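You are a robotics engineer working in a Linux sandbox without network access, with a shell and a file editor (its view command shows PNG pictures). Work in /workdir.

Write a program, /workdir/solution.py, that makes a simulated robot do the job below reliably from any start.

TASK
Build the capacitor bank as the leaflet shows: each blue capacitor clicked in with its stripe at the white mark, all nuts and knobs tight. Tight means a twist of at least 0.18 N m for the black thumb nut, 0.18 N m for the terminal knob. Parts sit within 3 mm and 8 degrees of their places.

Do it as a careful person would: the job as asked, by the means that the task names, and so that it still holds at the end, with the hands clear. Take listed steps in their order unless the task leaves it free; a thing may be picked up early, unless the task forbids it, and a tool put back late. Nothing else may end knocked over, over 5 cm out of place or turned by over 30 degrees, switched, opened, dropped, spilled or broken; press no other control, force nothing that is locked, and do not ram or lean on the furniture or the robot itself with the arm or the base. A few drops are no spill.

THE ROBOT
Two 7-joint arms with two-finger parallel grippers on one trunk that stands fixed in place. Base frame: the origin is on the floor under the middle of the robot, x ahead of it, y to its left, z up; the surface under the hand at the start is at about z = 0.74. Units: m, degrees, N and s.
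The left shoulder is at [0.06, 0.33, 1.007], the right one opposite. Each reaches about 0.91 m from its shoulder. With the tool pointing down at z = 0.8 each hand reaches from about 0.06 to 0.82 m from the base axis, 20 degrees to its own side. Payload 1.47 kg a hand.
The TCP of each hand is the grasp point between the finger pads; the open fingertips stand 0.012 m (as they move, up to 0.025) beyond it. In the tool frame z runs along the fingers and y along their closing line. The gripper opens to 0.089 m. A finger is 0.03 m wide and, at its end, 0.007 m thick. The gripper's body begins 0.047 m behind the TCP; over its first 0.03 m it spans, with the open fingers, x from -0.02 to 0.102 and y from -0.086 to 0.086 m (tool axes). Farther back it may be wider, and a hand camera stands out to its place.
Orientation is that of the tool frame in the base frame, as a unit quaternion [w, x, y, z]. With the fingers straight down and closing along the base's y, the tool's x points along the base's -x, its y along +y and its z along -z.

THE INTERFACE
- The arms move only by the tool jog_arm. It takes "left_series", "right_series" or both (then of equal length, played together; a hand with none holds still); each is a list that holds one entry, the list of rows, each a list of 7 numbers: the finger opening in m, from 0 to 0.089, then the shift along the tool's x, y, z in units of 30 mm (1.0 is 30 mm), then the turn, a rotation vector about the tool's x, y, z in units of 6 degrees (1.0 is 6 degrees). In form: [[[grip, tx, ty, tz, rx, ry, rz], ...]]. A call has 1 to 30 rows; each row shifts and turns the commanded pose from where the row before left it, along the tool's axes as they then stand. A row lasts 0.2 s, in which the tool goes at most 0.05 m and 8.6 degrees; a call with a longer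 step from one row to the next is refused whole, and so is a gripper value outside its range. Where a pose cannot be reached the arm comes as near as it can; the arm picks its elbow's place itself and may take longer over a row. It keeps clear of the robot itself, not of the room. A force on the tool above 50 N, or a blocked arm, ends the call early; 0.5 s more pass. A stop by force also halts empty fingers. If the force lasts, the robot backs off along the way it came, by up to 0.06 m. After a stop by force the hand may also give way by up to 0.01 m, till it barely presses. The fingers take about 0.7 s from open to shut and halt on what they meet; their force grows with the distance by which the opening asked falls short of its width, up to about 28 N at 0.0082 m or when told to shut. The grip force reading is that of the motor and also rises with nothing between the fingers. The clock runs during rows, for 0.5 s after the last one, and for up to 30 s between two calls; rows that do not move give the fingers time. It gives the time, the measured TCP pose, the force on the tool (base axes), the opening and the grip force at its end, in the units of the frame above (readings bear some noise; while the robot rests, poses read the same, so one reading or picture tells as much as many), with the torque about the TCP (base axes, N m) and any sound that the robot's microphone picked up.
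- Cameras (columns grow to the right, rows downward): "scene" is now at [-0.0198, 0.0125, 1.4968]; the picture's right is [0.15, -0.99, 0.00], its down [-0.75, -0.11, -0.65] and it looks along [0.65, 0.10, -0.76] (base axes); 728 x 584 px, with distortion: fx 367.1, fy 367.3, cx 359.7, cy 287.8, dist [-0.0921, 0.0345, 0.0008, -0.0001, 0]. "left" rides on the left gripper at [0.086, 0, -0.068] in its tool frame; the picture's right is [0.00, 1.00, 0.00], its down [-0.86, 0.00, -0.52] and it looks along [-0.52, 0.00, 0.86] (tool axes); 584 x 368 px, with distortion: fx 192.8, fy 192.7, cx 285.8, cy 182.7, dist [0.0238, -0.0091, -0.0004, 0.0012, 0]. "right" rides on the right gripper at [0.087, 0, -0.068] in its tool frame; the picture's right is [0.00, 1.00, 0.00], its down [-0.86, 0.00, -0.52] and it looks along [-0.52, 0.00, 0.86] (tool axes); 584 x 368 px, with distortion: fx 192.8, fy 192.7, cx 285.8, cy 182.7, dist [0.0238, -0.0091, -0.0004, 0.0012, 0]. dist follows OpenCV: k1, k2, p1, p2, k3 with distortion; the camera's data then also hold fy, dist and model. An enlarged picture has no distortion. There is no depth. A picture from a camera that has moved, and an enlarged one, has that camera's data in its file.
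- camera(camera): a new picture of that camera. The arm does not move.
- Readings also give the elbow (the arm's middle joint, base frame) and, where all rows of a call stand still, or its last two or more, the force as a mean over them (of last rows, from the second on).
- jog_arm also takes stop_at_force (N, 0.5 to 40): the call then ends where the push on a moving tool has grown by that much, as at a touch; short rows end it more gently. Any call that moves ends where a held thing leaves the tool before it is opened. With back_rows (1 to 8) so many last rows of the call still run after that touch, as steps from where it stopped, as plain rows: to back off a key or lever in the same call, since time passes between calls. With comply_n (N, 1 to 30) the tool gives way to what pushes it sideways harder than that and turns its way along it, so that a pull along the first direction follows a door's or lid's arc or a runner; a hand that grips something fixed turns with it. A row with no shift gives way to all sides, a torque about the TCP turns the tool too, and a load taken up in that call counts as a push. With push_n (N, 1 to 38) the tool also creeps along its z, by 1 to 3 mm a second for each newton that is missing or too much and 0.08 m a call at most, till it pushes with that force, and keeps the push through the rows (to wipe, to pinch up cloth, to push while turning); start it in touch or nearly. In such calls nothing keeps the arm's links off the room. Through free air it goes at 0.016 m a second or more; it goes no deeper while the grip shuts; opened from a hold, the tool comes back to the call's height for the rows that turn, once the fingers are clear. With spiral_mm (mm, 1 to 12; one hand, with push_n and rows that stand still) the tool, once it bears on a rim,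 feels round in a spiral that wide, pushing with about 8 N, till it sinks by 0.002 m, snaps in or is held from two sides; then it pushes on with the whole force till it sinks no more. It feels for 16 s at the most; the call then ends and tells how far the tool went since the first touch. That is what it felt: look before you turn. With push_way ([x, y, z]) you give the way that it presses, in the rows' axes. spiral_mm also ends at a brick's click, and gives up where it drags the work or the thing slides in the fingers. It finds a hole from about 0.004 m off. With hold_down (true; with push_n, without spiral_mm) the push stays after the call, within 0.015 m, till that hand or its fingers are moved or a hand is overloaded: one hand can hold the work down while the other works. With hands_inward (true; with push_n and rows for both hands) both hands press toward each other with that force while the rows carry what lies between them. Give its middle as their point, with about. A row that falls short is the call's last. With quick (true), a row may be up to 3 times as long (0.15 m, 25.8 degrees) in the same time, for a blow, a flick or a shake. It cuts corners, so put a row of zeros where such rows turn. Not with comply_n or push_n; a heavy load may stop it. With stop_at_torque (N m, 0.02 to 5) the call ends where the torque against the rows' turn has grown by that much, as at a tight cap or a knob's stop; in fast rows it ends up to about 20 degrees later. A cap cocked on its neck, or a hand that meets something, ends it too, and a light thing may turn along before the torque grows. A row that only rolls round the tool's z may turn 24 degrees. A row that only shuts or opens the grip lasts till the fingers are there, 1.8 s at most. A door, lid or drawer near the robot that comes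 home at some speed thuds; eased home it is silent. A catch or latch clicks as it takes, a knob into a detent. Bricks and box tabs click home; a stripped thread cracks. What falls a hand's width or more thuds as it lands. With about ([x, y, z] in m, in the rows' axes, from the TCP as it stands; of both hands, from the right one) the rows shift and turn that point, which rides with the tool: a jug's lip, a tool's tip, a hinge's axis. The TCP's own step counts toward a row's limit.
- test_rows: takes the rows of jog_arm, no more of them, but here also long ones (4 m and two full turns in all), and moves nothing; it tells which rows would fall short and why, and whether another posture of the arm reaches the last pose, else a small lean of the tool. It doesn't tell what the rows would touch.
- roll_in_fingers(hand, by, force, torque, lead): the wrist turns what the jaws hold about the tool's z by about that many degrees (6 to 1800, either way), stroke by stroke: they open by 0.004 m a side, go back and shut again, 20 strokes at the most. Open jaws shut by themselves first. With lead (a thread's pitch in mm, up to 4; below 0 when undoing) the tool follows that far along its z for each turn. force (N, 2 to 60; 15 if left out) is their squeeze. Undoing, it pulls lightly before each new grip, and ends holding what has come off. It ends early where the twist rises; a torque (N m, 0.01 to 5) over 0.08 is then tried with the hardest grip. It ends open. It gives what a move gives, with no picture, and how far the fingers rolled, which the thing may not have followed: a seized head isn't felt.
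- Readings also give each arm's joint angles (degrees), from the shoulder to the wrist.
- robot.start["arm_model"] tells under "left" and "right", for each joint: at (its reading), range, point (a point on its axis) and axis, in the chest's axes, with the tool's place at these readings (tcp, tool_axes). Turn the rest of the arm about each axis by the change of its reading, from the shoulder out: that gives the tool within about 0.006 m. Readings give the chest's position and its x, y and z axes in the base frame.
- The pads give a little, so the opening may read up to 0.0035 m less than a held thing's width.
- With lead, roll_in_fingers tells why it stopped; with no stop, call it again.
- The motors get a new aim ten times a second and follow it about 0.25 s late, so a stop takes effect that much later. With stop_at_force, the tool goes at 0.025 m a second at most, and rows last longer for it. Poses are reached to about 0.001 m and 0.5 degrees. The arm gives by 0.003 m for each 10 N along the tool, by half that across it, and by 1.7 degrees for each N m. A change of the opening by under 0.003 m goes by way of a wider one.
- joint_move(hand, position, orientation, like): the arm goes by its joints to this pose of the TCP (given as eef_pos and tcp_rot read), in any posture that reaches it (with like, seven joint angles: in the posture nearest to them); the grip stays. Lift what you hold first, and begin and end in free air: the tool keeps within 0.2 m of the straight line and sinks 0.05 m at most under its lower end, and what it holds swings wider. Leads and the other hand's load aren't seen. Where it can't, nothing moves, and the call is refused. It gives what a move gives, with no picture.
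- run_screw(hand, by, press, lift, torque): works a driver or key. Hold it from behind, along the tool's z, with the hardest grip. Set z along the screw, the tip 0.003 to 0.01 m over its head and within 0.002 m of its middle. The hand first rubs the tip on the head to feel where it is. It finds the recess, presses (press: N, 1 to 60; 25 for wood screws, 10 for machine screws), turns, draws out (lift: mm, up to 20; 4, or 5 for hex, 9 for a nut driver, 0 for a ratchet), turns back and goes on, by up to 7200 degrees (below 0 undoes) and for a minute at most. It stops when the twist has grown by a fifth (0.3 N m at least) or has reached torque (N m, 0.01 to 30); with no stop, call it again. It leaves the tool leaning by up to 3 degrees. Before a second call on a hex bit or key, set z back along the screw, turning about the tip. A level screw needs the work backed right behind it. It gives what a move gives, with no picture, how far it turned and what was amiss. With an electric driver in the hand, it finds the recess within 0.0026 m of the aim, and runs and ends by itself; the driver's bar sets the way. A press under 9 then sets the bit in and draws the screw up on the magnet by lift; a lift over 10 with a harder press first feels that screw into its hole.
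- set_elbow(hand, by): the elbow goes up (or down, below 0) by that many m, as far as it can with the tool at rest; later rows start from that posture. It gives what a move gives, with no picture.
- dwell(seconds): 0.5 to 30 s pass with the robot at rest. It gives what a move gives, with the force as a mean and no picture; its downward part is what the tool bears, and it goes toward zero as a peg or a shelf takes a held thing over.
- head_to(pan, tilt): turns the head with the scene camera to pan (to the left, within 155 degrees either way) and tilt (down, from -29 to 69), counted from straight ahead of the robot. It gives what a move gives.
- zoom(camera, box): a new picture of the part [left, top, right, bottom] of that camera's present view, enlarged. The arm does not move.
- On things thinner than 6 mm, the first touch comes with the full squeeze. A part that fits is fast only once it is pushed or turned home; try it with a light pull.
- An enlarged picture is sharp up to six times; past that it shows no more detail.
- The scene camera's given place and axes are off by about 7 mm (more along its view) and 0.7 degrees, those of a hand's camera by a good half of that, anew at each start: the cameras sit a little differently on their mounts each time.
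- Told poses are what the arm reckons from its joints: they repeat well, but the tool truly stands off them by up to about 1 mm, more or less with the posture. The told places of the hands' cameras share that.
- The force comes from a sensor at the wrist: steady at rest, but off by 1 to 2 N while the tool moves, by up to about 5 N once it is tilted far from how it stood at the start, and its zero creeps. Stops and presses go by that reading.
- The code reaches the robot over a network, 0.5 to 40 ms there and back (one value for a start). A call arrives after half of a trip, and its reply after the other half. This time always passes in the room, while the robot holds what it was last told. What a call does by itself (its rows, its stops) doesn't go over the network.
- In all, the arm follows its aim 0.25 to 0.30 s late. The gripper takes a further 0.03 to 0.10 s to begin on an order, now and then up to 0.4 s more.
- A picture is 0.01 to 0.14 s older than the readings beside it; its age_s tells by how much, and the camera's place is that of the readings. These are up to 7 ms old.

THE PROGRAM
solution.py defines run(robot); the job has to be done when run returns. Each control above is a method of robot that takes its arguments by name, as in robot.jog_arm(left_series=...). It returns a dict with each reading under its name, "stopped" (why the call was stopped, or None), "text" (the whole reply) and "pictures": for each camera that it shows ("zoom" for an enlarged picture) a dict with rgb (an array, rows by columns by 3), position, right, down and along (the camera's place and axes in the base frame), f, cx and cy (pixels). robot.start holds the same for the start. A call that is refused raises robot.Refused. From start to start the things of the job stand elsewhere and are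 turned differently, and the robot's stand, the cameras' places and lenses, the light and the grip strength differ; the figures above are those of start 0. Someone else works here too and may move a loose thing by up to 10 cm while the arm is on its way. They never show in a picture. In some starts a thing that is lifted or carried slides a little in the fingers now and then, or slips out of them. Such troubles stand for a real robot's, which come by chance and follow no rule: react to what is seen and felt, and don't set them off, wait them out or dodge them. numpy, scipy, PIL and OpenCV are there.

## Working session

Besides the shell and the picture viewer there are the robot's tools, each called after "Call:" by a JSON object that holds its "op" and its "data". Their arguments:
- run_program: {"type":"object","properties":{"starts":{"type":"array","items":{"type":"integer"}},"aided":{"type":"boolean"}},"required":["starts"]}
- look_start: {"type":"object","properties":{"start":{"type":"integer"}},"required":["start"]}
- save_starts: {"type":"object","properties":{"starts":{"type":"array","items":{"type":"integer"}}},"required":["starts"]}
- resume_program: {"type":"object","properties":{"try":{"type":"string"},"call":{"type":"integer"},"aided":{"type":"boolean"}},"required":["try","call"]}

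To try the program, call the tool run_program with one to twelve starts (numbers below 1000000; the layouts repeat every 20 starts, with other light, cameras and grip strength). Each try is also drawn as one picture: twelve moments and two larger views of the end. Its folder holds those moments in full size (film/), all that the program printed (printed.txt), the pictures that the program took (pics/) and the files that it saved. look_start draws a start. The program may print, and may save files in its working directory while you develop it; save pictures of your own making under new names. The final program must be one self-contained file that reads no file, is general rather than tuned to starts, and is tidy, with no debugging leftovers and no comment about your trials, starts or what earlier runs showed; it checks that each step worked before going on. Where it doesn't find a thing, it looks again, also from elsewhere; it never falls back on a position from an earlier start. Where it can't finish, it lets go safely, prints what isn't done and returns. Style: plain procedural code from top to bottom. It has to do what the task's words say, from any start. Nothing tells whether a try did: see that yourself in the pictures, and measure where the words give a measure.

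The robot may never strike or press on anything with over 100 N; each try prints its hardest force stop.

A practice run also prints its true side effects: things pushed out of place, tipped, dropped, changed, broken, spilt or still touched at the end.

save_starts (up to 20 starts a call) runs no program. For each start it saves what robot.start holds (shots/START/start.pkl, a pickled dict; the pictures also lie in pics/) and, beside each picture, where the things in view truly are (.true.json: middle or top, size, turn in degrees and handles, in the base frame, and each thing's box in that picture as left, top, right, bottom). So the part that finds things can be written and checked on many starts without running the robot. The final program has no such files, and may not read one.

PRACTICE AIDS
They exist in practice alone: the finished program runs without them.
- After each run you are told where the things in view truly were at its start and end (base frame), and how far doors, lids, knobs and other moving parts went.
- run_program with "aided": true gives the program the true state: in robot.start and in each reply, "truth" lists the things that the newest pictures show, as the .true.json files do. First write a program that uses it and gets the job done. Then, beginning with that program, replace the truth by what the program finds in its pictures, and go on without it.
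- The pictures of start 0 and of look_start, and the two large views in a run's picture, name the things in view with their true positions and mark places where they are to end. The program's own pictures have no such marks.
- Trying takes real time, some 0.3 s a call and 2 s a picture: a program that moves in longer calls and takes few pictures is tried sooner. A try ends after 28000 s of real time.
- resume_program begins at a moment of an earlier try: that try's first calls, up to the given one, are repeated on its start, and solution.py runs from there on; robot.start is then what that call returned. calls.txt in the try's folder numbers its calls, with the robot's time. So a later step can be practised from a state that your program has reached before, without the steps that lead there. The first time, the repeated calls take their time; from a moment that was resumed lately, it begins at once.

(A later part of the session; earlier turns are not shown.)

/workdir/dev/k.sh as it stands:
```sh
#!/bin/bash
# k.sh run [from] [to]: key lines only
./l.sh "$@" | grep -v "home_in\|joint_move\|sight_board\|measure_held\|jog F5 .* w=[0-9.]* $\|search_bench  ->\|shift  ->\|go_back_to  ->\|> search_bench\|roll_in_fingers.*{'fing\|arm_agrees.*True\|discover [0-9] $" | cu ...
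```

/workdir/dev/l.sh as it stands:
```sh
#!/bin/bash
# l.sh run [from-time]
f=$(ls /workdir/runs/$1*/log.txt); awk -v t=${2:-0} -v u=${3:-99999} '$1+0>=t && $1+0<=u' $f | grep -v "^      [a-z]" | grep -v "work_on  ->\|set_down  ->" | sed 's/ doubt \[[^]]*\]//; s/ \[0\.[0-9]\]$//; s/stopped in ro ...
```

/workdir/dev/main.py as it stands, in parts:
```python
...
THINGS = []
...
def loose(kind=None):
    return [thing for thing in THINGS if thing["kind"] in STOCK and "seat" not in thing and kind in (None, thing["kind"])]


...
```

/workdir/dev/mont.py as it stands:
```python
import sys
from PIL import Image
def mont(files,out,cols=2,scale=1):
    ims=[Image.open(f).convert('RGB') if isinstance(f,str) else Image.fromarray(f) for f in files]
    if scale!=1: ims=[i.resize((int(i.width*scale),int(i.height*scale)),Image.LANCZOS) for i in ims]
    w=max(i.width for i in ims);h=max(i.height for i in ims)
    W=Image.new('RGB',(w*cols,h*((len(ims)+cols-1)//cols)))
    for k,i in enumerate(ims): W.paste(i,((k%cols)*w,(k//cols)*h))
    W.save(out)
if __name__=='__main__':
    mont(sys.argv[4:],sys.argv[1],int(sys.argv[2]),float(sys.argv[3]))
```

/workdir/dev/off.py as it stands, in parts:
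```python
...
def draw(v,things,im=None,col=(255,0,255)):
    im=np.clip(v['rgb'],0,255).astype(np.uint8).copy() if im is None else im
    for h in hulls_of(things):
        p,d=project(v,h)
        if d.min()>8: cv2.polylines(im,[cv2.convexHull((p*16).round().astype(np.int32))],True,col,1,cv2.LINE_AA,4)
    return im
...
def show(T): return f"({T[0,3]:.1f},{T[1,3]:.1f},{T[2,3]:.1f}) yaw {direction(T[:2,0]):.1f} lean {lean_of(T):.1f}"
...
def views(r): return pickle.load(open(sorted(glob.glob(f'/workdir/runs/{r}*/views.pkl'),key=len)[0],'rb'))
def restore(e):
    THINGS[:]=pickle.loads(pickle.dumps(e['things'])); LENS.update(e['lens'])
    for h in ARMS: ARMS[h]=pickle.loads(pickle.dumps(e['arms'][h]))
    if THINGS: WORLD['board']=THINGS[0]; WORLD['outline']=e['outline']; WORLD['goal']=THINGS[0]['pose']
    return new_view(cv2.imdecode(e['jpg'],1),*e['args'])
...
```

```bash
cd /workdir/dev; cat > m.sh <<'E'
#!/bin/bash
# m.sh run from to: only the main events
./l.sh "$@" | grep "INJECT\|SETBACK\|REFUSED\|reach\|inspect\| take\|> set_down\|discover [0-9] [a-z]\|recheck\|put_in\|heard\|go_back_to [a-z]" | sed 's/ share [0-9.]*//; s/ dyaw=[-0-9.]*//; s/\([0-9]\)\.[0-9]\([,|)]\)/\1\2/g; s/ -> None//; s/ None ->//; s/  */ /g' | cut -c1-150
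E
chmod +x m.sh; ./m.sh 034_start51 590; echo; ./m.sh 034_start47 300; grep heard /workdir/runs/034_start57/log.txt | grep -v snap
```

```text
 603.6 # 78 inspect right nut(419,-169,14|-60,96) True TRUTH d=[-0, 0, 0.7] tilt=90
 614.5 # 78 take right nut(419,-169,14|-60,96) (-13,6,10|-177,90) 26 16 w=25.1
 614.5 # 78 > set_down right (425,-175,27|20,180)
 637.9 # 82 inspect right nut(431,-171,14|-71,94) True TRUTH d=[-0, 0, 0.6] tilt=90 [1.0]
 637.9 # 82 test_rows left hand would fall short: row 9, 10, 11, 12, 13 (row 9: the arm would meet the other arm; short by 0.055 m and 14.0 degrees; a
 637.9 # 82 test_rows left hand would fall short: row 9, 10, 11, 12, 13, 14 (row 9: the arm would meet the other arm; short by 0.055 m and 14.0 degree
 637.9 # 82 test_rows left hand would fall short: row 9, 10, 11, 12, 13 (row 9: the arm would meet the other arm; short by 0.055 m and 14.0 degrees; a
 637.9 # 82 test_rows left hand would fall short: row 13, 14, 15, 16, 17, 18, 19 (row 13: the arm would meet the other arm; short by 0.023 m and 12.0 
 637.9 # 82 test_rows left hand would fall short: row 13, 14, 15, 16, 17, 18, 19 (row 13: the arm would meet the other arm; short by 0.02 m and 10.0 d
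 637.9 # 82 test_rows left hand would fall short: row 13, 14, 15, 16, 17, 18, 19 (row 13: the arm would meet the other arm; short by 0.023 m and 12.0 
 637.9 # 82 test_rows left hand would fall short: row 9, 10, 11, 12, 13, 14, 15, 16, 17 (row 9: the arm would meet the other arm; short by 0.023 m and
 637.9 # 82 test_rows left hand would fall short: row 9, 10, 11, 12, 13, 14, 15, 16, 17 (row 9: the arm would meet the other arm; short by 0.023 m and
 637.9 # 82 test_rows left hand would fall short: row 9, 10, 11, 12, 13, 14, 15, 16, 17 (row 9: the arm would meet the other arm; short by 0.023 m and
 637.9 # 82 test_rows left hand would fall short: row 9, 10, 11, 12, 13 (row 9: the arm would meet the other arm; short by 0.02 m and 5.0 degrees; ano
 649.6 # 82 take right nut(431,-171,14|-71,94) (10,10,10|73,90) 26 16 w=25.1
 649.6 # 82 > set_down right (425,-175,27|20,180)
 651.2 # 82 INJECTED DROP nut at (425,-175,49|20,179) over board False
 651.2 # 82 SETBACK the nut slipped out
 654.3 # 83 discover 1 nut(419,-175,0|-69,0) TRUTH d=[-5, -1, -5.0] tilt=90
 668.6 # 87 inspect right nut(431,-169,14|-63,95) 10.37 -> True TRUTH d=[-0, 0, 0.7] tilt=90
 668.6 # 87 test_rows left hand would fall short: row 9, 10, 11, 12, 13, 14, 15, 16 (row 9: the arm would meet the other arm; short by 0.065 m and 16.
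 668.6 # 87 test_rows left hand would fall short: row 9, 10, 11, 12, 13 (row 9: the arm would meet the other arm; short by 0.065 m and 16.0 degrees; a
 668.6 # 87 test_rows left hand would fall short: row 9, 10, 11, 12, 13, 14, 15, 16 (row 9: the arm would meet the other arm; short by 0.065 m and 16.
 668.6 # 87 test_rows left hand would fall short: row 10, 14, 15, 16, 17, 18, 19 (row 10: the arm would meet the other arm; short by 0.043 m and 11.0 
 668.6 # 87 test_rows left hand would fall short: row 10, 14 (row 10: the arm would meet the other arm; short by 0.043 m and 11.0 degrees; another pos
 668.6 # 87 test_rows left hand would fall short: row 10, 14, 15, 16, 17, 18, 19 (row 10: the arm would meet the other arm; short by 0.043 m and 11.0 
 668.6 # 87 test_rows left hand would fall short: row 9, 10, 11, 12, 13 (row 9: the arm would meet the other arm; short by 0.066 m and 16.0 degrees; a
 668.6 # 87 test_rows left hand would fall short: row 9, 10, 11, 12, 13, 14 (row 9: the arm would meet the other arm; short by 0.066 m and 16.0 degree
 668.6 # 87 test_rows left hand would fall short: row 9, 10, 11, 12, 13 (row 9: the arm would meet the other arm; short by 0.066 m and 16.0 degrees; a
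 668.6 # 87 test_rows left hand would fall short: row 9, 10, 11, 12, 13, 14, 15, 16 (row 9: the arm would meet the other arm; short by 0.068 m and 17.
 668.6 # 87 test_rows left hand would fall short: row 9, 10, 11, 12, 13, 14 (row 9: the arm would meet the other arm; short by 0.068 m and 17.0 degree
 668.6 # 87 test_rows left hand would fall short: row 9, 10, 11, 12, 13, 14, 15, 16 (row 9: the arm would meet the other arm; short by 0.068 m and 17.
 668.6 # 87 test_rows left hand would fall short: row 7, 8, 9, 10, 11, 12, 13, 14, 18, 19, 20, 21 (row 7: the arm would meet the other arm; short by 0
 668.6 # 87 test_rows left hand would fall short: row 7, 8, 9, 10, 11, 12, 13, 14, 18, 19, 20, 21 (row 7: the arm would meet the other arm; short by 0
 680.3 # 87 take right nut(431,-169,14|-63,95) (5,13,10|95,90) 26 16 w=25.1
 680.3 # 87 > set_down right (425,-175,27|20,180)
 703.2 # 91 inspect right nut(432,-171,14|-61,94) True TRUTH d=[0, 0, 0.6] tilt=90
 703.2 # 91 test_rows left hand would fall short: row 10, 11, 12, 13 (row 10: the arm would meet the other arm; short by 0.084 m and 22.0 degrees; ano
 703.2 # 91 test_rows left hand would fall short: row 10, 11, 12, 13, 14, 15, 16, 17 (row 10: the arm would meet the other arm; short by 0.084 m and 2
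 703.2 # 91 test_rows left hand would fall short: row 10, 11, 12, 13 (row 10: the arm would meet the other arm; short by 0.084 m and 22.0 degrees; ano
 703.2 # 91 test_rows left hand would fall short: row 13, 14, 15, 16, 17, 18, 19, 20 (row 13: the arm would meet the other arm; short by 0.022 m and 1
 703.2 # 91 test_rows left hand would fall short: row 14, 15, 16, 17, 18, 19, 20 (row 14: the arm would meet the other arm; short by 0.002 m and 22.0 
 703.2 # 91 test_rows left hand would fall short: row 13, 14, 15, 16, 17, 18, 19, 20 (row 13: the arm would meet the other arm; short by 0.022 m and 1
 703.2 # 91 test_rows left hand would fall short: row 10, 11, 12, 13, 14, 15, 16, 17 (row 10: the arm would meet the other arm; short by 0.084 m and 2
 703.2 # 91 test_rows left hand would fall short: row 10, 11, 12, 13 (row 10: the arm would meet the other arm; short by 0.084 m and 22.0 degrees; ano
 703.2 # 91 test_rows left hand would fall short: row 10, 11, 12, 13, 14, 15, 16, 17 (row 10: the arm would meet the other arm; short by 0.084 m and 2
 703.2 # 91 test_rows left hand would fall short: row 7, 8, 9, 10, 11, 12, 13, 14, 18, 19, 20, 21 (row 7: the arm would meet the other arm; short by 0
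 703.2 # 91 test_rows left hand would fall short: row 7, 8, 9, 10, 11, 12, 13, 14, 18, 19, 20, 21 (row 7: the arm would meet the other arm; short by 0
 714.7 # 91 take right nut(432,-171,14|-61,94) (-13,6,4|-175,90) 26 16 w=25.1
 714.7 # 91 > set_down right (425,-175,27|20,180)
 750.8 # 96 inspect right nut(428,-174,13|-65,93) True TRUTH d=[-0, -0, 0.4] tilt=90
 750.8 # 96 test_rows left hand would fall short: row 9, 10, 11, 12, 13, 14 (row 9: the arm would meet the other arm; short by 0.008 m and 2.0 degrees
 750.8 # 96 test_rows left hand would fall short: row 9, 10, 11, 12, 13, 14, 15, 16, 17 (row 9: the arm would meet the other arm; short by 0.008 m and
 750.8 # 96 test_rows left hand would fall short: row 9, 10, 11, 12, 13, 14 (row 9: the arm would meet the other arm; short by 0.008 m and 2.0 degrees
 750.8 # 96 test_rows left hand would fall short: row 7, 8, 9, 10, 11, 12, 13, 14, 19, 20, 21, 22 (row 7: the arm would meet the other arm; short by 0
 750.8 # 96 test_rows left hand would fall short: row 10, 11, 12, 13, 14 (row 10: the arm would meet the other arm; short by 0.071 m and 18.0 degrees;
 750.8 # 96 test_rows left hand would fall short: row 10, 11, 12, 13, 14 (row 10: the arm would meet the other arm; short by 0.071 m and 18.0 degrees;
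 750.8 # 96 test_rows left hand would fall short: row 10, 11, 12, 13, 14 (row 10: the arm would meet the other arm; short by 0.071 m and 18.0 degrees;
 750.8 # 96 test_rows left hand would fall short: row 7, 8, 9, 10, 11, 12, 13, 14, 15, 17, 18, 19 (row 7: the arm would meet the other arm; short by 0
 750.8 # 96 test_rows left hand would fall short: row 7, 8, 9, 10, 11, 12, 13, 14, 15, 17, 18, 19 (row 7: the arm would meet the other arm; short by 0
 750.8 # 96 test_rows left hand would fall short: row 7, 8, 9, 10, 11, 12, 13, 14, 15, 17, 18, 19 (row 7: the arm would meet the other arm; short by 0
 750.8 # 96 test_rows left hand would fall short: row 7, 8, 9, 10, 11, 12, 13, 14, 15, 17, 18, 19 (row 7: the arm would meet the other arm; short by 0
 769.9 # 96 take right nut(428,-174,13|-65,93) (-13,6,10|-178,90) 26 16 w=25.5
 769.9 # 96 > set_down right (425,-175,27|20,180)
 793.2 #100 inspect right nut(434,-171,14|-71,94) True TRUTH d=[0, 0, 0.6] tilt=90
 793.2 #100 test_rows left hand would fall short: row 9, 10, 11, 12, 13, 14 (row 9: the arm would meet the other arm; short by 0.051 m and 13.0 degree
 793.2 #100 test_rows left hand would fall short: row 14, 15, 16, 17, 18, 19, 20 (row 14: the arm would meet the other arm; short by 0.003 m and 23.0 
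 793.2 #100 test_rows left hand would fall short: row 13, 14, 15, 16, 17, 18, 19 (row 13: the arm would meet the other arm; short by 0.05 m and 11.0 d
 793.2 #100 test_rows left hand would fall short: row 14, 15, 16, 17, 18, 19, 20 (row 14: the arm would meet the other arm; short by 0.003 m and 23.0 
 805.0 #100 take right nut(434,-171,14|-71,94) (6,15,10|95,90) 26 16 w=24.7
 805.0 #100 > set_down right (425,-175,29|20,180)
 828.4 #104 inspect right nut(433,-171,14|-65,94) True TRUTH d=[0, 0, 0.6] tilt=90
 828.4 #104 test_rows left hand would fall short: row 10, 11, 12, 13 (row 10: the arm would meet the other arm; short by 0.084 m and 21.0 degrees; ano
 828.4 #104 test_rows left hand would fall short: row 10, 11, 12, 13, 14 (row 10: the arm would meet the other arm; short by 0.084 m and 21.0 degrees;
 828.4 #104 test_rows left hand would fall short: row 10, 11, 12, 13 (row 10: the arm would meet the other arm; short by 0.084 m and 21.0 degrees; ano
 828.4 #104 test_rows left hand would fall short: row 10, 11, 12, 13, 14, 15, 16, 17 (row 10: the arm would meet the other arm; short by 0.085 m and 2
 828.4 #104 test_rows left hand would fall short: row 10, 11, 12, 13, 14, 15, 16, 17 (row 10: the arm would meet the other arm; short by 0.085 m and 2
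 828.4 #104 test_rows left hand would fall short: row 10, 11, 12, 13, 14, 15, 16, 17 (row 10: the arm would meet the other arm; short by 0.085 m and 2
 828.4 #104 test_rows left hand would fall short: row 13, 14, 15, 16, 17, 18, 19, 20 (row 13: the arm would meet the other arm; short by 0.02 m and 10
 828.4 #104 test_rows left hand would fall short: row 13, 14, 15, 16, 17, 18, 19 (row 13: the arm would meet the other arm; short by 0.02 m and 10.0 d
 828.4 #104 test_rows left hand would fall short: row 13, 14, 15, 16, 17, 18, 19, 20 (row 13: the arm would meet the other arm; short by 0.02 m and 10
 839.4 #104 take right nut(433,-171,14|-65,94) (-10,10,16|164,90) 26 16 w=25.1
 839.4 #104 > set_down right (425,-175,27|20,180)
 861.7 #108 inspect right nut(439,-170,14|-74,94) True TRUTH d=[0, 0, 0.5] tilt=90
 861.7 #108 test_rows left hand would fall short: row 10, 11, 12, 13, 14, 15, 16, 17 (row 10: the arm would meet the other arm; short by 0.079 m and 2
 861.7 #108 test_rows left hand would fall short: row 10, 11, 12, 13, 14 (row 10: the arm would meet the other arm; short by 0.079 m and 20.0 degrees;
 861.7 #108 test_rows left hand would fall short: row 10, 11, 12, 13, 14, 15, 16, 17 (row 10: the arm would meet the other arm; short by 0.079 m and 2
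 861.7 #108 test_rows left hand would fall short: row 13, 14, 15 (row 13: the arm would meet the other arm; short by 0.04 m and 10.0 degrees; another 
 861.7 #108 test_rows left hand would fall short: row 13, 14, 15, 16, 17, 18, 19 (row 13: the arm would meet the other arm; short by 0.001 m and 11.0 
 861.7 #108 test_rows left hand would fall short: row 13, 14, 15 (row 13: the arm would meet the other arm; short by 0.04 m and 10.0 degrees; another 
 861.7 #108 test_rows left hand would fall short: row 10, 11, 12, 13, 14, 15, 16, 17 (row 10: the arm would meet the other arm; short by 0.079 m and 2
 861.7 #108 test_rows left hand would fall short: row 10, 11, 12, 13, 14, 15, 16 (row 10: the arm would meet the other arm; short by 0.079 m and 20.0 
 861.7 #108 test_rows left hand would fall short: row 10, 11, 12, 13, 14, 15, 16, 17 (row 10: the arm would meet the other arm; short by 0.079 m and 2
 872.0 #108 take right nut(439,-170,14|-74,94) (8,16,1|91,90) 26 16 w=25.5
 872.0 #108 > set_down right (425,-175,31|20,180)
 895.1 #112 inspect right nut(424,-173,14|118,93) True TRUTH d=[-0, 0, 0.5] tilt=90
 895.1 #112 test_rows left hand would fall short: row 9, 10, 11, 12, 13, 14 (row 9: the arm would meet the other arm; short by 0.016 m and 4.0 degrees
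 895.1 #112 test_rows left hand would fall short: row 9, 10, 11, 12, 13, 14 (row 9: the arm would meet the other arm; short by 0.016 m and 4.0 degrees
 895.1 #112 test_rows left hand would fall short: row 9, 10, 11, 12, 13, 14 (row 9: the arm would meet the other arm; short by 0.016 m and 4.0 degrees
 895.1 #112 test_rows left hand would fall short: row 13, 14, 15, 16, 17, 18, 19, 20 (row 13: the arm would meet the other arm; short by 0.001 m and 5
 895.1 #112 test_rows left hand would fall short: row 13, 14, 15, 16, 17, 18, 19, 20 (row 13: the arm would meet the other arm; short by 0.026 m and 1
 895.1 #112 test_rows left hand would fall short: row 13, 14, 15, 16, 17, 18, 19, 20 (row 13: the arm would meet the other arm; short by 0.001 m and 5
 895.1 #112 test_rows left hand would fall short: row 9, 10, 11, 12, 13, 14, 15, 16, 17 (row 9: the arm would meet the other arm; short by 0.05 m and 
 895.1 #112 test_rows left hand would fall short: row 9, 10, 11, 12, 13, 14, 15, 16, 17 (row 9: the arm would meet the other arm; short by 0.05 m and 
 895.1 #112 test_rows left hand would fall short: row 9, 10, 11, 12, 13, 14, 15, 16, 17 (row 9: the arm would meet the other arm; short by 0.05 m and 
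 895.1 #112 test_rows left hand would fall short: row 9, 10, 11, 12, 13 (row 9: the arm would meet the other arm; short by 0.049 m and 12.0 degrees; a
 908.6 #112 take right nut(424,-173,14|118,93) (13,-5,4|5,90) 26 16 w=25.1
 908.6 #112 > set_down right (425,-175,27|20,180)
 942.1 #117 inspect right nut(428,-173,13|108,93) True TRUTH d=[-0, 0, 0.4] tilt=90
 942.1 #117 test_rows left hand would fall short: row 7, 8, 9, 10, 11, 12, 13, 14, 15, 17, 18, 19 (row 7: the arm would meet the other arm; short by 0
 942.1 #117 test_rows left hand would fall short: row 7, 8, 9, 10, 11, 12, 13, 14, 15, 17, 18, 19 (row 7: the arm would meet the other arm; short by 0
 942.1 #117 test_rows left hand would fall short: row 10, 11, 12, 13, 14 (row 10: the arm would meet the other arm; short by 0.094 m and 23.0 degrees;
 942.1 #117 test_rows left hand would fall short: row 10, 11, 12, 13, 14 (row 10: the arm would meet the other arm; short by 0.094 m and 23.0 degrees;
 942.1 #117 test_rows left hand would fall short: row 10, 11, 12, 13 (row 10: the arm would meet the other arm; short by 0.069 m and 18.0 degrees; ano
 942.1 #117 test_rows left hand would fall short: row 10, 11, 12, 13, 14, 15, 16, 17 (row 10: the arm would meet the other arm; short by 0.069 m and 1
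 942.1 #117 test_rows left hand would fall short: row 10, 11, 12, 13 (row 10: the arm would meet the other arm; short by 0.069 m and 18.0 degrees; ano
 942.1 #117 test_rows left hand would fall short: row 10, 11, 12, 13, 14 (row 10: the arm would meet the other arm; short by 0.067 m and 17.0 degrees;
 942.1 #117 test_rows left hand would fall short: row 10, 11, 12, 13, 14, 15, 16, 17 (row 10: the arm would meet the other arm; short by 0.067 m and 1
 942.1 #117 test_rows left hand would fall short: row 10, 11, 12, 13, 14 (row 10: the arm would meet the other arm; short by 0.067 m and 17.0 degrees;
 942.1 #117 test_rows left hand would fall short: row 9, 10, 11, 12, 13, 14 (row 9: the arm would meet the other arm; short by 0.004 m and 1.0 degrees
 942.1 #117 test_rows left hand would fall short: row 9, 10, 11, 12, 13, 14 (row 9: the arm would meet the other arm; short by 0.004 m and 1.0 degrees
 942.1 #117 test_rows left hand would fall short: row 9, 10, 11, 12, 13, 14 (row 9: the arm would meet the other arm; short by 0.004 m and 1.0 degrees
 956.5 #117 take right nut(428,-173,13|108,93) (7,-15,1|-36,90) 26 16 w=25.1
 956.5 #117 > set_down right (425,-175,29|20,180)
 981.2 #121 inspect right nut(426,-174,14|-74,93) True TRUTH d=[-0, 0, 0.4] tilt=90
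 981.2 #121 test_rows left hand would fall short: row 7, 8, 9, 10, 11, 12, 13, 14, 15, 17, 18, 19 (row 7: the arm would meet the other arm; short by 0
 981.2 #121 test_rows left hand would fall short: row 7, 8, 9, 10, 11, 12, 13, 14, 15, 17, 18, 19 (row 7: the arm would meet the other arm; short by 0
 981.2 #121 test_rows left hand would fall short: row 10, 11, 12, 13, 14, 15, 16, 17 (row 10: the arm would meet the other arm; short by 0.079 m and 2
 981.2 #121 test_rows left hand would fall short: row 10, 11, 12, 13, 14, 15, 16, 17 (row 10: the arm would meet the other arm; short by 0.079 m and 2
 981.2 #121 test_rows left hand would fall short: row 10, 11, 12, 13, 14, 15, 16, 17 (row 10: the arm would meet the other arm; short by 0.079 m and 2
 981.2 #121 test_rows left hand would fall short: row 10, 11, 12, 13, 14, 15, 16, 17 (row 10: the arm would meet the other arm; short by 0.078 m and 2
 981.2 #121 test_rows left hand would fall short: row 10, 11, 12, 13, 14, 15, 16, 17 (row 10: the arm would meet the other arm; short by 0.078 m and 2
 981.2 #121 test_rows left hand would fall short: row 10, 11, 12, 13, 14, 15, 16, 17 (row 10: the arm would meet the other arm; short by 0.078 m and 2
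 981.2 #121 test_rows left hand would fall short: row 13, 14, 15, 16, 17, 18, 19, 20 (row 13: the arm would meet the other arm; short by 0.0 m and 4.0
 981.2 #121 test_rows left hand would fall short: row 13, 14, 15, 16, 17, 18, 19, 20 (row 13: the arm would meet the other arm; short by 0.024 m and 1
 981.2 #121 test_rows left hand would fall short: row 13, 14, 15, 16, 17, 18, 19, 20 (row 13: the arm would meet the other arm; short by 0.0 m and 4.0
 981.2 #121 test_rows left hand would fall short: row 9, 10, 11, 12, 13, 14, 15 (row 9: the arm would meet the other arm; short by 0.011 m and 3.0 deg
 981.2 #121 test_rows left hand would fall short: row 9, 10, 11, 12, 13, 14, 15 (row 9: the arm would meet the other arm; short by 0.011 m and 3.0 deg
 981.2 #121 test_rows left hand would fall short: row 7, 8, 9, 10, 11, 12, 13, 14, 18, 19, 20, 21 (row 7: the arm would meet the other arm; short by 0
 981.2 #121 test_rows left hand would fall short: row 7, 8, 9, 10, 11, 12, 13, 14, 18, 19, 20, 21 (row 7: the arm would meet the other arm; short by 0
 981.2 #121 test_rows left hand would fall short: row 7, 8, 9, 10, 11, 12, 13, 14, 15, 17, 18, 19 (row 7: the arm would meet the other arm; short by 0
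 981.2 #121 test_rows left hand would fall short: row 7, 8, 9, 10, 11, 12, 13, 14, 15, 17, 18, 19 (row 7: the arm would meet the other arm; short by 0
 994.9 #121 take right nut(426,-174,14|-74,93) (8,15,19|62,100) 26 16 w=25.1
 994.9 #121 > set_down right (400,-175,30|20,170)
 1019.2 #125 inspect right nut(419,-169,14|-58,95) True TRUTH d=[-0, 0, 0.7] tilt=90
 1030.6 #125 take right nut(419,-169,14|-58,95) (-13,6,16|-175,90) 26 16 w=25.5
 1030.6 #125 > set_down right (400,-175,27|20,180)

 317.5 # 56 inspect left capacitor(536,195,17|-5,86) True TRUTH d=[-0, -0, 0.8] tilt=90 [1.0]
 329.0 # 56 take left capacitor(536,195,17|-5,86) (1,-12,31|98,120) 35 16 w=34.4
 329.0 # 56 > set_down left (550,250,31|0,120)
 358.5 # 58 inspect left capacitor(568,248,-0|-98,0) 261.36 -> True TRUTH d=[-0, -0, 0.0] tilt=0
 364.7 # 58 take left capacitor(568,248,-0|-98,0) (0,0,36|0,180) 35 14 w=34.8
 373.1 # 60 jog_arm {'push_n': 17} at (586,107,50|-91,179) F=[-7, 3, 16.7] w=34.8 {'heard': 'snap'}
 373.1 # 60 put_in left (-52,-4,14|0,0) under 13.6
 380.6 # 64 inspect left strap(412,121,0|105,0) -75.19 -> True TRUTH d=[0, 0, 0.0] tilt=0
 385.9 # 64 take left strap(412,121,0|105,0) (0,0,25|180,180) 40 14 w=40.1
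 388.2 # 64 INJECTED DROP strap at (424,69,62|-78,179) over board False
 388.2 # 64 SETBACK the strap slipped out
 391.9 # 65 discover 1 strap(409,81,0|-77,0) TRUTH d=[0, -3, -0.0] tilt=0
 394.8 # 67 inspect left strap(409,85,0|-76,0) -77.39 -> True TRUTH d=[0, 0, 0.0] tilt=0
 400.7 # 67 take left strap(409,85,0|-76,0) (0,0,25|0,180) 40 14 w=40.1
 408.9 # 69 put_in left (0,27,64|0,0) under 64.3
 416.2 # 73 inspect left nut(581,-95,0|-132,0) -76.80 -> True TRUTH d=[-0, 0, 0.0] tilt=0
 421.5 # 73 take left nut(581,-95,0|-132,0) (0,0,26|60,180) 26 14 w=26.0
 429.4 # 75 put_in left (-92,27,79|0,0) under 79.9
 604.6 # 81 inspect right nut(582,-142,0|-11,0) -17.32 -> True TRUTH d=[0, -0, 0.0] tilt=0
 609.9 # 81 take right nut(582,-142,0|-11,0) (0,0,26|0,180) 26 14 w=25.3
 613.3 # 83 INJECTED DROP nut at (611,-37,112|-1,179) over board True
 613.3 # 83 SETBACK the nut slipped out
 620.9 # 85 discover 2 nut(617,-28,89|105,91) TRUTH d=[0, 2, 1.2] tilt=0
 633.6 # 89 inspect right nut(609,-38,81|168,19) True TRUTH d=[-1, 0, 0.6] tilt=0
 643.7 # 89 take right nut(609,-38,81|168,19) (3,1,28|-162,170) 26 16 w=25.6
 643.7 # 89 > set_down right (650,-150,28|0,170)
 655.2 # 91 inspect right nut(657,-149,0|172,0) 22.11 -> True TRUTH d=[-0, 0, 0.0] tilt=0
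 660.5 # 91 take right nut(657,-149,0|172,0) (0,0,26|-160,180) 26 14 w=26.0
 662.5 # 91 SETBACK the nut slipped out
 664.4 # 92 discover 1 nut(700,47,12|-86,83) TRUTH d=[-1, 0, 0.0] tilt=90
 681.4 # 96 inspect right nut(701,47,12|-32,85) True TRUTH d=[-0, -0, 0.2] tilt=90
 690.6 # 96 take right nut(701,47,12|-32,85) (19,1,4|3,110) 26 16 w=25.3
 690.6 # 96 > set_down right (675,-150,32|20,160)
 725.9 #101 inspect right nut(681,-147,13|-70,92) True TRUTH d=[0, 0, 0.3] tilt=90
 736.9 #101 take right nut(681,-147,13|-70,92) (-5,17,23|106,150) 26 16 w=25.3
 736.9 #101 > set_down right (650,-150,29|0,165)
 740.3 #101 SETBACK the nut slipped out
 745.9 #102 discover 1 nut(640,-159,0|28,0) TRUTH d=[2, 1, -0.0] tilt=180
 761.9 #106 inspect right nut(637,-159,16|177,179) 8.17 -> True TRUTH d=[-0, 0, 0.1] tilt=180
 772.5 #106 take right nut(637,-159,16|177,179) (10,-6,-10|149,60) 26 16 w=26.0
 772.5 #106 > set_down right (575,-350,31|0,165)
 800.0 #110 inspect right nut(572,-338,14|83,95) True TRUTH d=[0, 0, 0.5] tilt=90 [1.0]
 809.9 #110 take right nut(572,-338,14|83,95) (-9,-14,1|-93,90) 26 16 w=25.3
 809.9 #110 > set_down right (575,-375,29|0,180)
 833.3 #114 inspect right nut(575,-375,13|87,93) True TRUTH d=[0, 0, 0.4] tilt=90
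 845.3 #114 take right nut(575,-375,13|87,93) (-4,-12,26|-108,150) 26 16 w=25.3
 845.3 #114 > set_down right (550,-375,30|20,165)
 859.9 #114 right hand out of reach, approached as far as the arm can: row 2 (row 2: joint 6 at its end (1 is at the shoulder); short by 0.009 m and 0
 870.3 #116 inspect right nut(543,-377,0|127,0) 47.27 -> True TRUTH d=[0, -0, 0.0] tilt=0
 876.4 #116 take right nut(543,-377,0|127,0) (0,0,26|-140,180) 26 14 w=25.3
 885.0 #118 put_in right (92,27,79|-90,0) under 79.6
 917.5 #125 SETBACK the nut does not sit right
 932.6 #127 discover 1 nut(760,-18,0|-0,0) TRUTH d=[-0, 2, -3.0] tilt=26
 955.2 #131 inspect right nut(758,-25,3|128,30) True TRUTH d=[-1, -0, -0.7] tilt=26
 955.2 #131 SETBACK no grip frees the nut
 973.7 #133 discover 1 nut(307,97,0|19,0) TRUTH d=[-311, -43, -74.0] tilt=0
 993.2 #137 inspect left nut(294,61,50|95,68) -20.18 -> True TRUTH d=[-316, -79, -28.2] tilt=0
 1003.2 #137 SETBACK the fingers did not get the nut
 1013.8 #139 discover 1 nut(320,-621,8|-125,60) TRUTH d=[-438, -606, 1.6] tilt=26
 1017.7 #140 recheck lost nut(320,-621,8|-125,60)
 1017.7 #140 inspect right nut(320,-621,8|-125,60) False TRUTH d=[-438, -606, 1.6] tilt=26
 1020.4 #141 discover 1 nut(324,-620,8|13,60) TRUTH d=[-435, -606, 1.7] tilt=26
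  928.4 #114    jog_arm {'stop_at_force': 5} at (523.4,-57.6,63.1|-4.7,152.2) F=[-1.2, 0.3, 2.2] w=62.4 stopped in row 3 (right hand): touch {'heard': 'pop'}
```

```bash
cd /workdir/dev; sed -i 's/| grep "INJECT/| grep -v test_rows | grep "INJECT/' m.sh; sed -i 's/grep -v "home_in/grep -v "test_rows\\|home_in/' k.sh; ./k.sh 034_start57 880 1060 | grep -v arm_agrees | cut -c1-150; echo; ./l.sh 034_start47 880 920 | grep -v "joint_move" | cut -c1-200
```

```text
  880.1 #105 SETBACK the fingers did not get the snubber
  885.4 #106 discover 1 snubber(510,-294.1,0|-125.5,0) TRUTH d=[-1, 0.9, -0.0] dyaw=-0.5 tilt=0
  885.4 #106 > work_on snubber (0,-67,15|0,0)
  888.1 #108 inspect right snubber(510.4,-294.6,0|-125.4,0) 54.47 -> True  TRUTH d=[-0.6, 0.4, 0.0] dyaw=-0.4 tilt=0 share 0.73
  893.5 #108 take right snubber(510.4,-294.6,0|-125.4,0) (0,0,34.9|180,180) 26 14 -> None w=25.9
  896.5 #108 INJECTED DROP snubber at (514,-34.1,103.6|84.7,179.7) over board True
  896.5 #108 SETBACK the snubber slipped out
  905.5 #110 discover 2 snubber(522.6,-62.7,40|79.2,73.5) TRUTH d=[-0.3, 2.4, 5.8] dyaw=-179.8 tilt=68
  905.5 #110 > work_on snubber (0,-67,15|0,0)
  921.0 #114 measure_anyhow right snubber(523.3,-65.6,35.2|79,67.3) view -> True colour 0.82
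  921.0 #114 inspect right snubber(523.3,-65.6,35.2|79,67.3) None -> True  TRUTH d=[-0.1, 0.2, 2.8] dyaw=-180.0 tilt=68 share 0.59
  921.0 #114 > shift snubber(523.3,-65.6,35.2|79,67.3) (0,-67,15|0,0)
  928.4 #114    jog F5 at (523.4,-57.6,63.1|-4.7,152.2) F=[-1.2, 0.3, 2.2] w=62.4 touch {'heard': 'pop'}
  928.4 #114 SETBACK a finger met something by the snubber
  930.4 #114 > work_on capacitor (-52,58,14|0,0)
  944.2 #118 measure_anyhow right snubber(525.1,-66.6,34.4|83.9,74.5) view -> True colour 0.79
  944.2 #118 inspect right snubber(525.1,-66.6,34.4|83.9,74.5) None -> True  TRUTH d=[2.4, 0.1, 0.9] dyaw=-176.1 tilt=68 share 0.58
  944.2 #118 > shift snubber(525.1,-66.6,34.4|83.9,74.5) (0,-67,15|0,0)
  953.4 #118 take right snubber(525.1,-66.6,34.4|83.9,74.5) (-0,24.9,7.7|-90,100) 46 16 -> None w=46.1
  953.4 #118 > set_down right (500,-325,37.9|0,170)
  958.8 #118    jog F3 at (500,-325.2,41.1|-0.2,170.1) F=[-0.5, 0, 0.4] w=46.1 touch
  960.9 #118    jog_arm {'push_n': 3} at (499.7,-325.1,40.9|-0.3,170.2) F=[1.1, 0.1, 2.9] w=46.1 
  968.0 #119 survey  -> None
  968.0 #119 > work_on capacitor (-52,58,14|0,0)
  968.0 #119 > go_back_to capacitor(572.4,-91.6,14|-95.1,0)
  974.5 #121 measure_seated right capacitor(572.6,-91.4,14|-95,0) -> [0.23, 1.69, 0.92, -0.79, -2.82, -177.98] best 0.58
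  978.8 #123 measure_seated right capacitor(572.7,-90.9,14|-95.1,0) -> None best 0.34
  985.5 #125 measure_seated right capacitor(572.3,-91.8,14|-95,0) -> [0.05, 0.6, -0.14, -0.75, 0.33, 5.0] best 0.65
  991.2 #125    jog F17 at (573,-92,90.4|79.9,179.6) F=[-1.9, -0.6, 4.4] w=0.0 
  993.4 #125    jog_arm {'push_n': 17} at (573.8,-91.5,90.2|79.8,179.3) F=[-8.1, -2.8, 16.5] w=0.0 
  995.2 #125 > work_on capacitor (-52,58,14|0,0)
  995.2 #125 > go_back_to capacitor(634.1,-97.2,14|-95,0)
  996.2 #127 measure_seated right capacitor(634.7,-96.9,14|-95.2,0) -> [0, 0.08, 0.03, 0.14, 0.45, 1.0] best 0.70
 1000.5 #127    jog F17 at (634.9,-97,90.5|79.9,179.8) F=[-1.4, -0.5, 3.6] w=0.0 
 1002.7 #127    jog_arm {'push_n': 17} at (635.2,-96.9,90.3|79.9,179.8) F=[-8.3, -3.8, 16.7] w=0.0 
 1004.4 #127 > work_on capacitor (-52,58,14|0,0)
 1004.4 #127 > go_back_to capacitor(577.7,-39.5,14|-95.2,0)
 1005.5 #129 measure_seated right capacitor(577.2,-39.6,14|-95.1,0) -> [-0.29, 0.05, 0.68, -1.11, -0.53, -180.0] best 0.73
 1009.8 #131 measure_seated right capacitor(577.2,-39.1,14|-95,0) -> [-0.09, -0.01, 0.61, 0.01, -0.44, -180.0] best 0.59
 1015.8 #133 measure_seated right capacitor(577.1,-39.6,14|-95,0) -> [0.2, -0.29, 0.62, 0.16, 0.1, 0.0] best 0.72
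 1022.1 #133    jog F17 at (577.1,-39.4,90.3|80,179.8) F=[-0.6, 0.1, 2.4] w=0.0 
 1024.3 #133    jog_arm {'push_n': 17} at (577.3,-39.2,90.1|79.9,179.2) F=[-6.1, -2.3, 16.0] w=0.0 
 1026.1 #133 > work_on capacitor (-52,58,14|0,0)
 1026.1 #133 > go_back_to capacitor(638.8,-45.1,14|-95,0)
 1027.1 #135 measure_seated right capacitor(639.8,-44.8,14|-95.2,0) -> [-0.15, 0.01, 0.9, 0.2, 0.82, 0.0] best 0.74
 1031.5 #135    jog F17 at (639.8,-44.2,90.5|80.2,179.8) F=[-0.6, -0.1, 1.9] w=0.0 
 1033.7 #135    jog_arm {'push_n': 17} at (640,-44.1,90.4|80.2,179.8) F=[-8.4, -4.3, 17.2] w=0.0 
 1035.4 #135 > work_on capacitor (-52,58,14|0,0)
 1035.4 #135 > go_back_to capacitor(644.5,7,14|-95.2,0)
 1036.4 #137 measure_seated right capacitor(643.3,7.1,14|-95.2,0) -> [0.14, 0.68, 0.6, -0.23, 0.51, 0.0] best 0.71
 1040.7 #137    jog F17 at (643.9,7.2,90.5|80,179.7) F=[-0.5, 0.2, 1.7] w=0.0 
 1042.9 #137    jog_arm {'push_n': 17} at (644.2,7.4,90.4|80.1,179.5) F=[-8.2, -4.8, 17.4] w=0.0 
 1051.7 #138 survey  -> None
 1051.7 #138 > work_on capacitor (-52,-4,14|0,0)
 1051.7 #138 > go_back_to capacitor(581.5,12.6,14|-95.2,0)

  881.9 #118    home_in off [0.69, -0.41] miss [-0.61, 0.39, 0.4]
  882.9 #118    jog F4 at (613.8,-42.8,106.5|37.9,179.9) F=[0.1, 1, -0.2] w=24.9 
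  885.0 #118    jog_arm {'push_n': 4} at (614.3,-42.3,106.4|37.9,179.8) F=[0, 0.3, 3.7] w=25.3 
  885.0 #118 put_in right (92,27,79.8|-90,0) -> None under 79.6
  905.1 #118    roll_in_fingers {'by': 1800} at (614.1,-41.8,103.3|38.5,179.7) F=[-0.2, 1.9, -0.3] w=5.5 the grip shut on nothing {'fingers rolled': 180, 'strokes': 2}
  905.1 #119 measure_seated right nut(611.7,-42.2,74|178,0) -> None best 0.10
  909.4 #120 sight_board view -> True (588.1,49.7,0|-91.9,0)share 0.61
  909.4 #121 measure_seated right nut(612,-43.1,74|178.1,0) -> None best 0.12
  914.2 #122 sight_board view -> True (587.7,49.6,0|-92,0)share 0.57
  914.2 #123 measure_seated right nut(611.4,-43.3,74|178,0) -> None best 0.05
  917.5 #124 sight_board view -> True (588.3,49.8,0|-92.1,0)share 0.56
  917.5 #125 measure_seated right nut(611.9,-43.1,74|177.9,0) -> None best 0.10
  917.5 #125 SETBACK the nut does not sit right
```

```bash
cd /workdir/dev; cat > t_.py <<'E'
from off import *
V=views('034_start57')
for i in (60,100,114,119,126,138,len(V)):
    T=[t for t in V[i-1]['truth'] if t['name']=='link capacitor']; print(i,[(round(t['centre'][0]*1e3),round(t['centre'][1]*1e3),round(t['centre'][2]*1e3-740,1),t['tilt']) for t in T])
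V=views('034_start47'); ims=[]
for i in (128,130,131,133):
    v=restore(V[i-1]); ims.append(cv2.resize(draw(v,[t for t in THINGS if t['kind'] in('leaflet','nut')]),(584,368)))
print([show(t['pose']) for t in THINGS if t['kind']=='leaflet'],[t for e in V for t in e['truth'] if t['name']=='leaflet'][:1])
V=views('034_start42'); 
k=[i for i,e in enumerate(V) if e['tag']=='measure_anyhow'][-2:]
for i in k:
    v=restore(V[i]); ims.append(cv2.resize(draw(v,loose()),(584,368)))
mont(ims,'../pics/a.png',3,0.8)
E
python3 t_.py
```

```text
60 [(572, -93, 39.0, 0), (638, -46, 39.0, 0), (581, 11, 39.0, 0), (634, -98, 39.0, 0), (577, -41, 39.0, 0), (643, 6, 39.0, 0)]
100 [(573, -92, 39.0, 0), (639, -46, 39.0, 0), (582, 11, 39.0, 0), (634, -98, 39.0, 0), (577, -40, 39.0, 0), (644, 6, 39.0, 0)]
114 [(573, -92, 39.0, 0), (639, -46, 39.0, 0), (582, 11, 39.0, 0), (634, -98, 39.0, 0), (577, -40, 39.0, 0), (644, 6, 39.0, 0)]
119 [(574, -92, 40.0, 4), (639, -46, 39.0, 0), (582, 11, 39.0, 0), (634, -98, 39.0, 0), (577, -40, 39.0, 0), (644, 6, 39.0, 0)]
126 [(574, -92, 40.0, 4), (639, -46, 39.0, 0), (582, 11, 39.0, 0), (635, -98, 39.0, 0), (577, -40, 39.0, 0), (644, 6, 39.0, 0)]
138 [(574, -92, 40.0, 4), (639, -46, 39.0, 0), (582, 12, 39.0, 0), (635, -97, 39.0, 0), (578, -40, 39.0, 0), (644, 6, 39.0, 0)]
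177 [(574, -90, 40.0, 4), (640, -44, 39.0, 0), (583, 14, 39.0, 0), (634, -96, 39.0, 0), (578, -38, 39.0, 0), (645, 8, 39.0, 0)]
['(870.8,-7.7,0.0) yaw -91.0 lean 0.0'] [{'name': 'leaflet', 'centre': [0.867, -0.008, 0.873], 'size': [0.42, 0.193, 0.265], 'yaw': -91.0, 'tilt': 0, 'foot_top_z': [0.74, 1.005]}]
```

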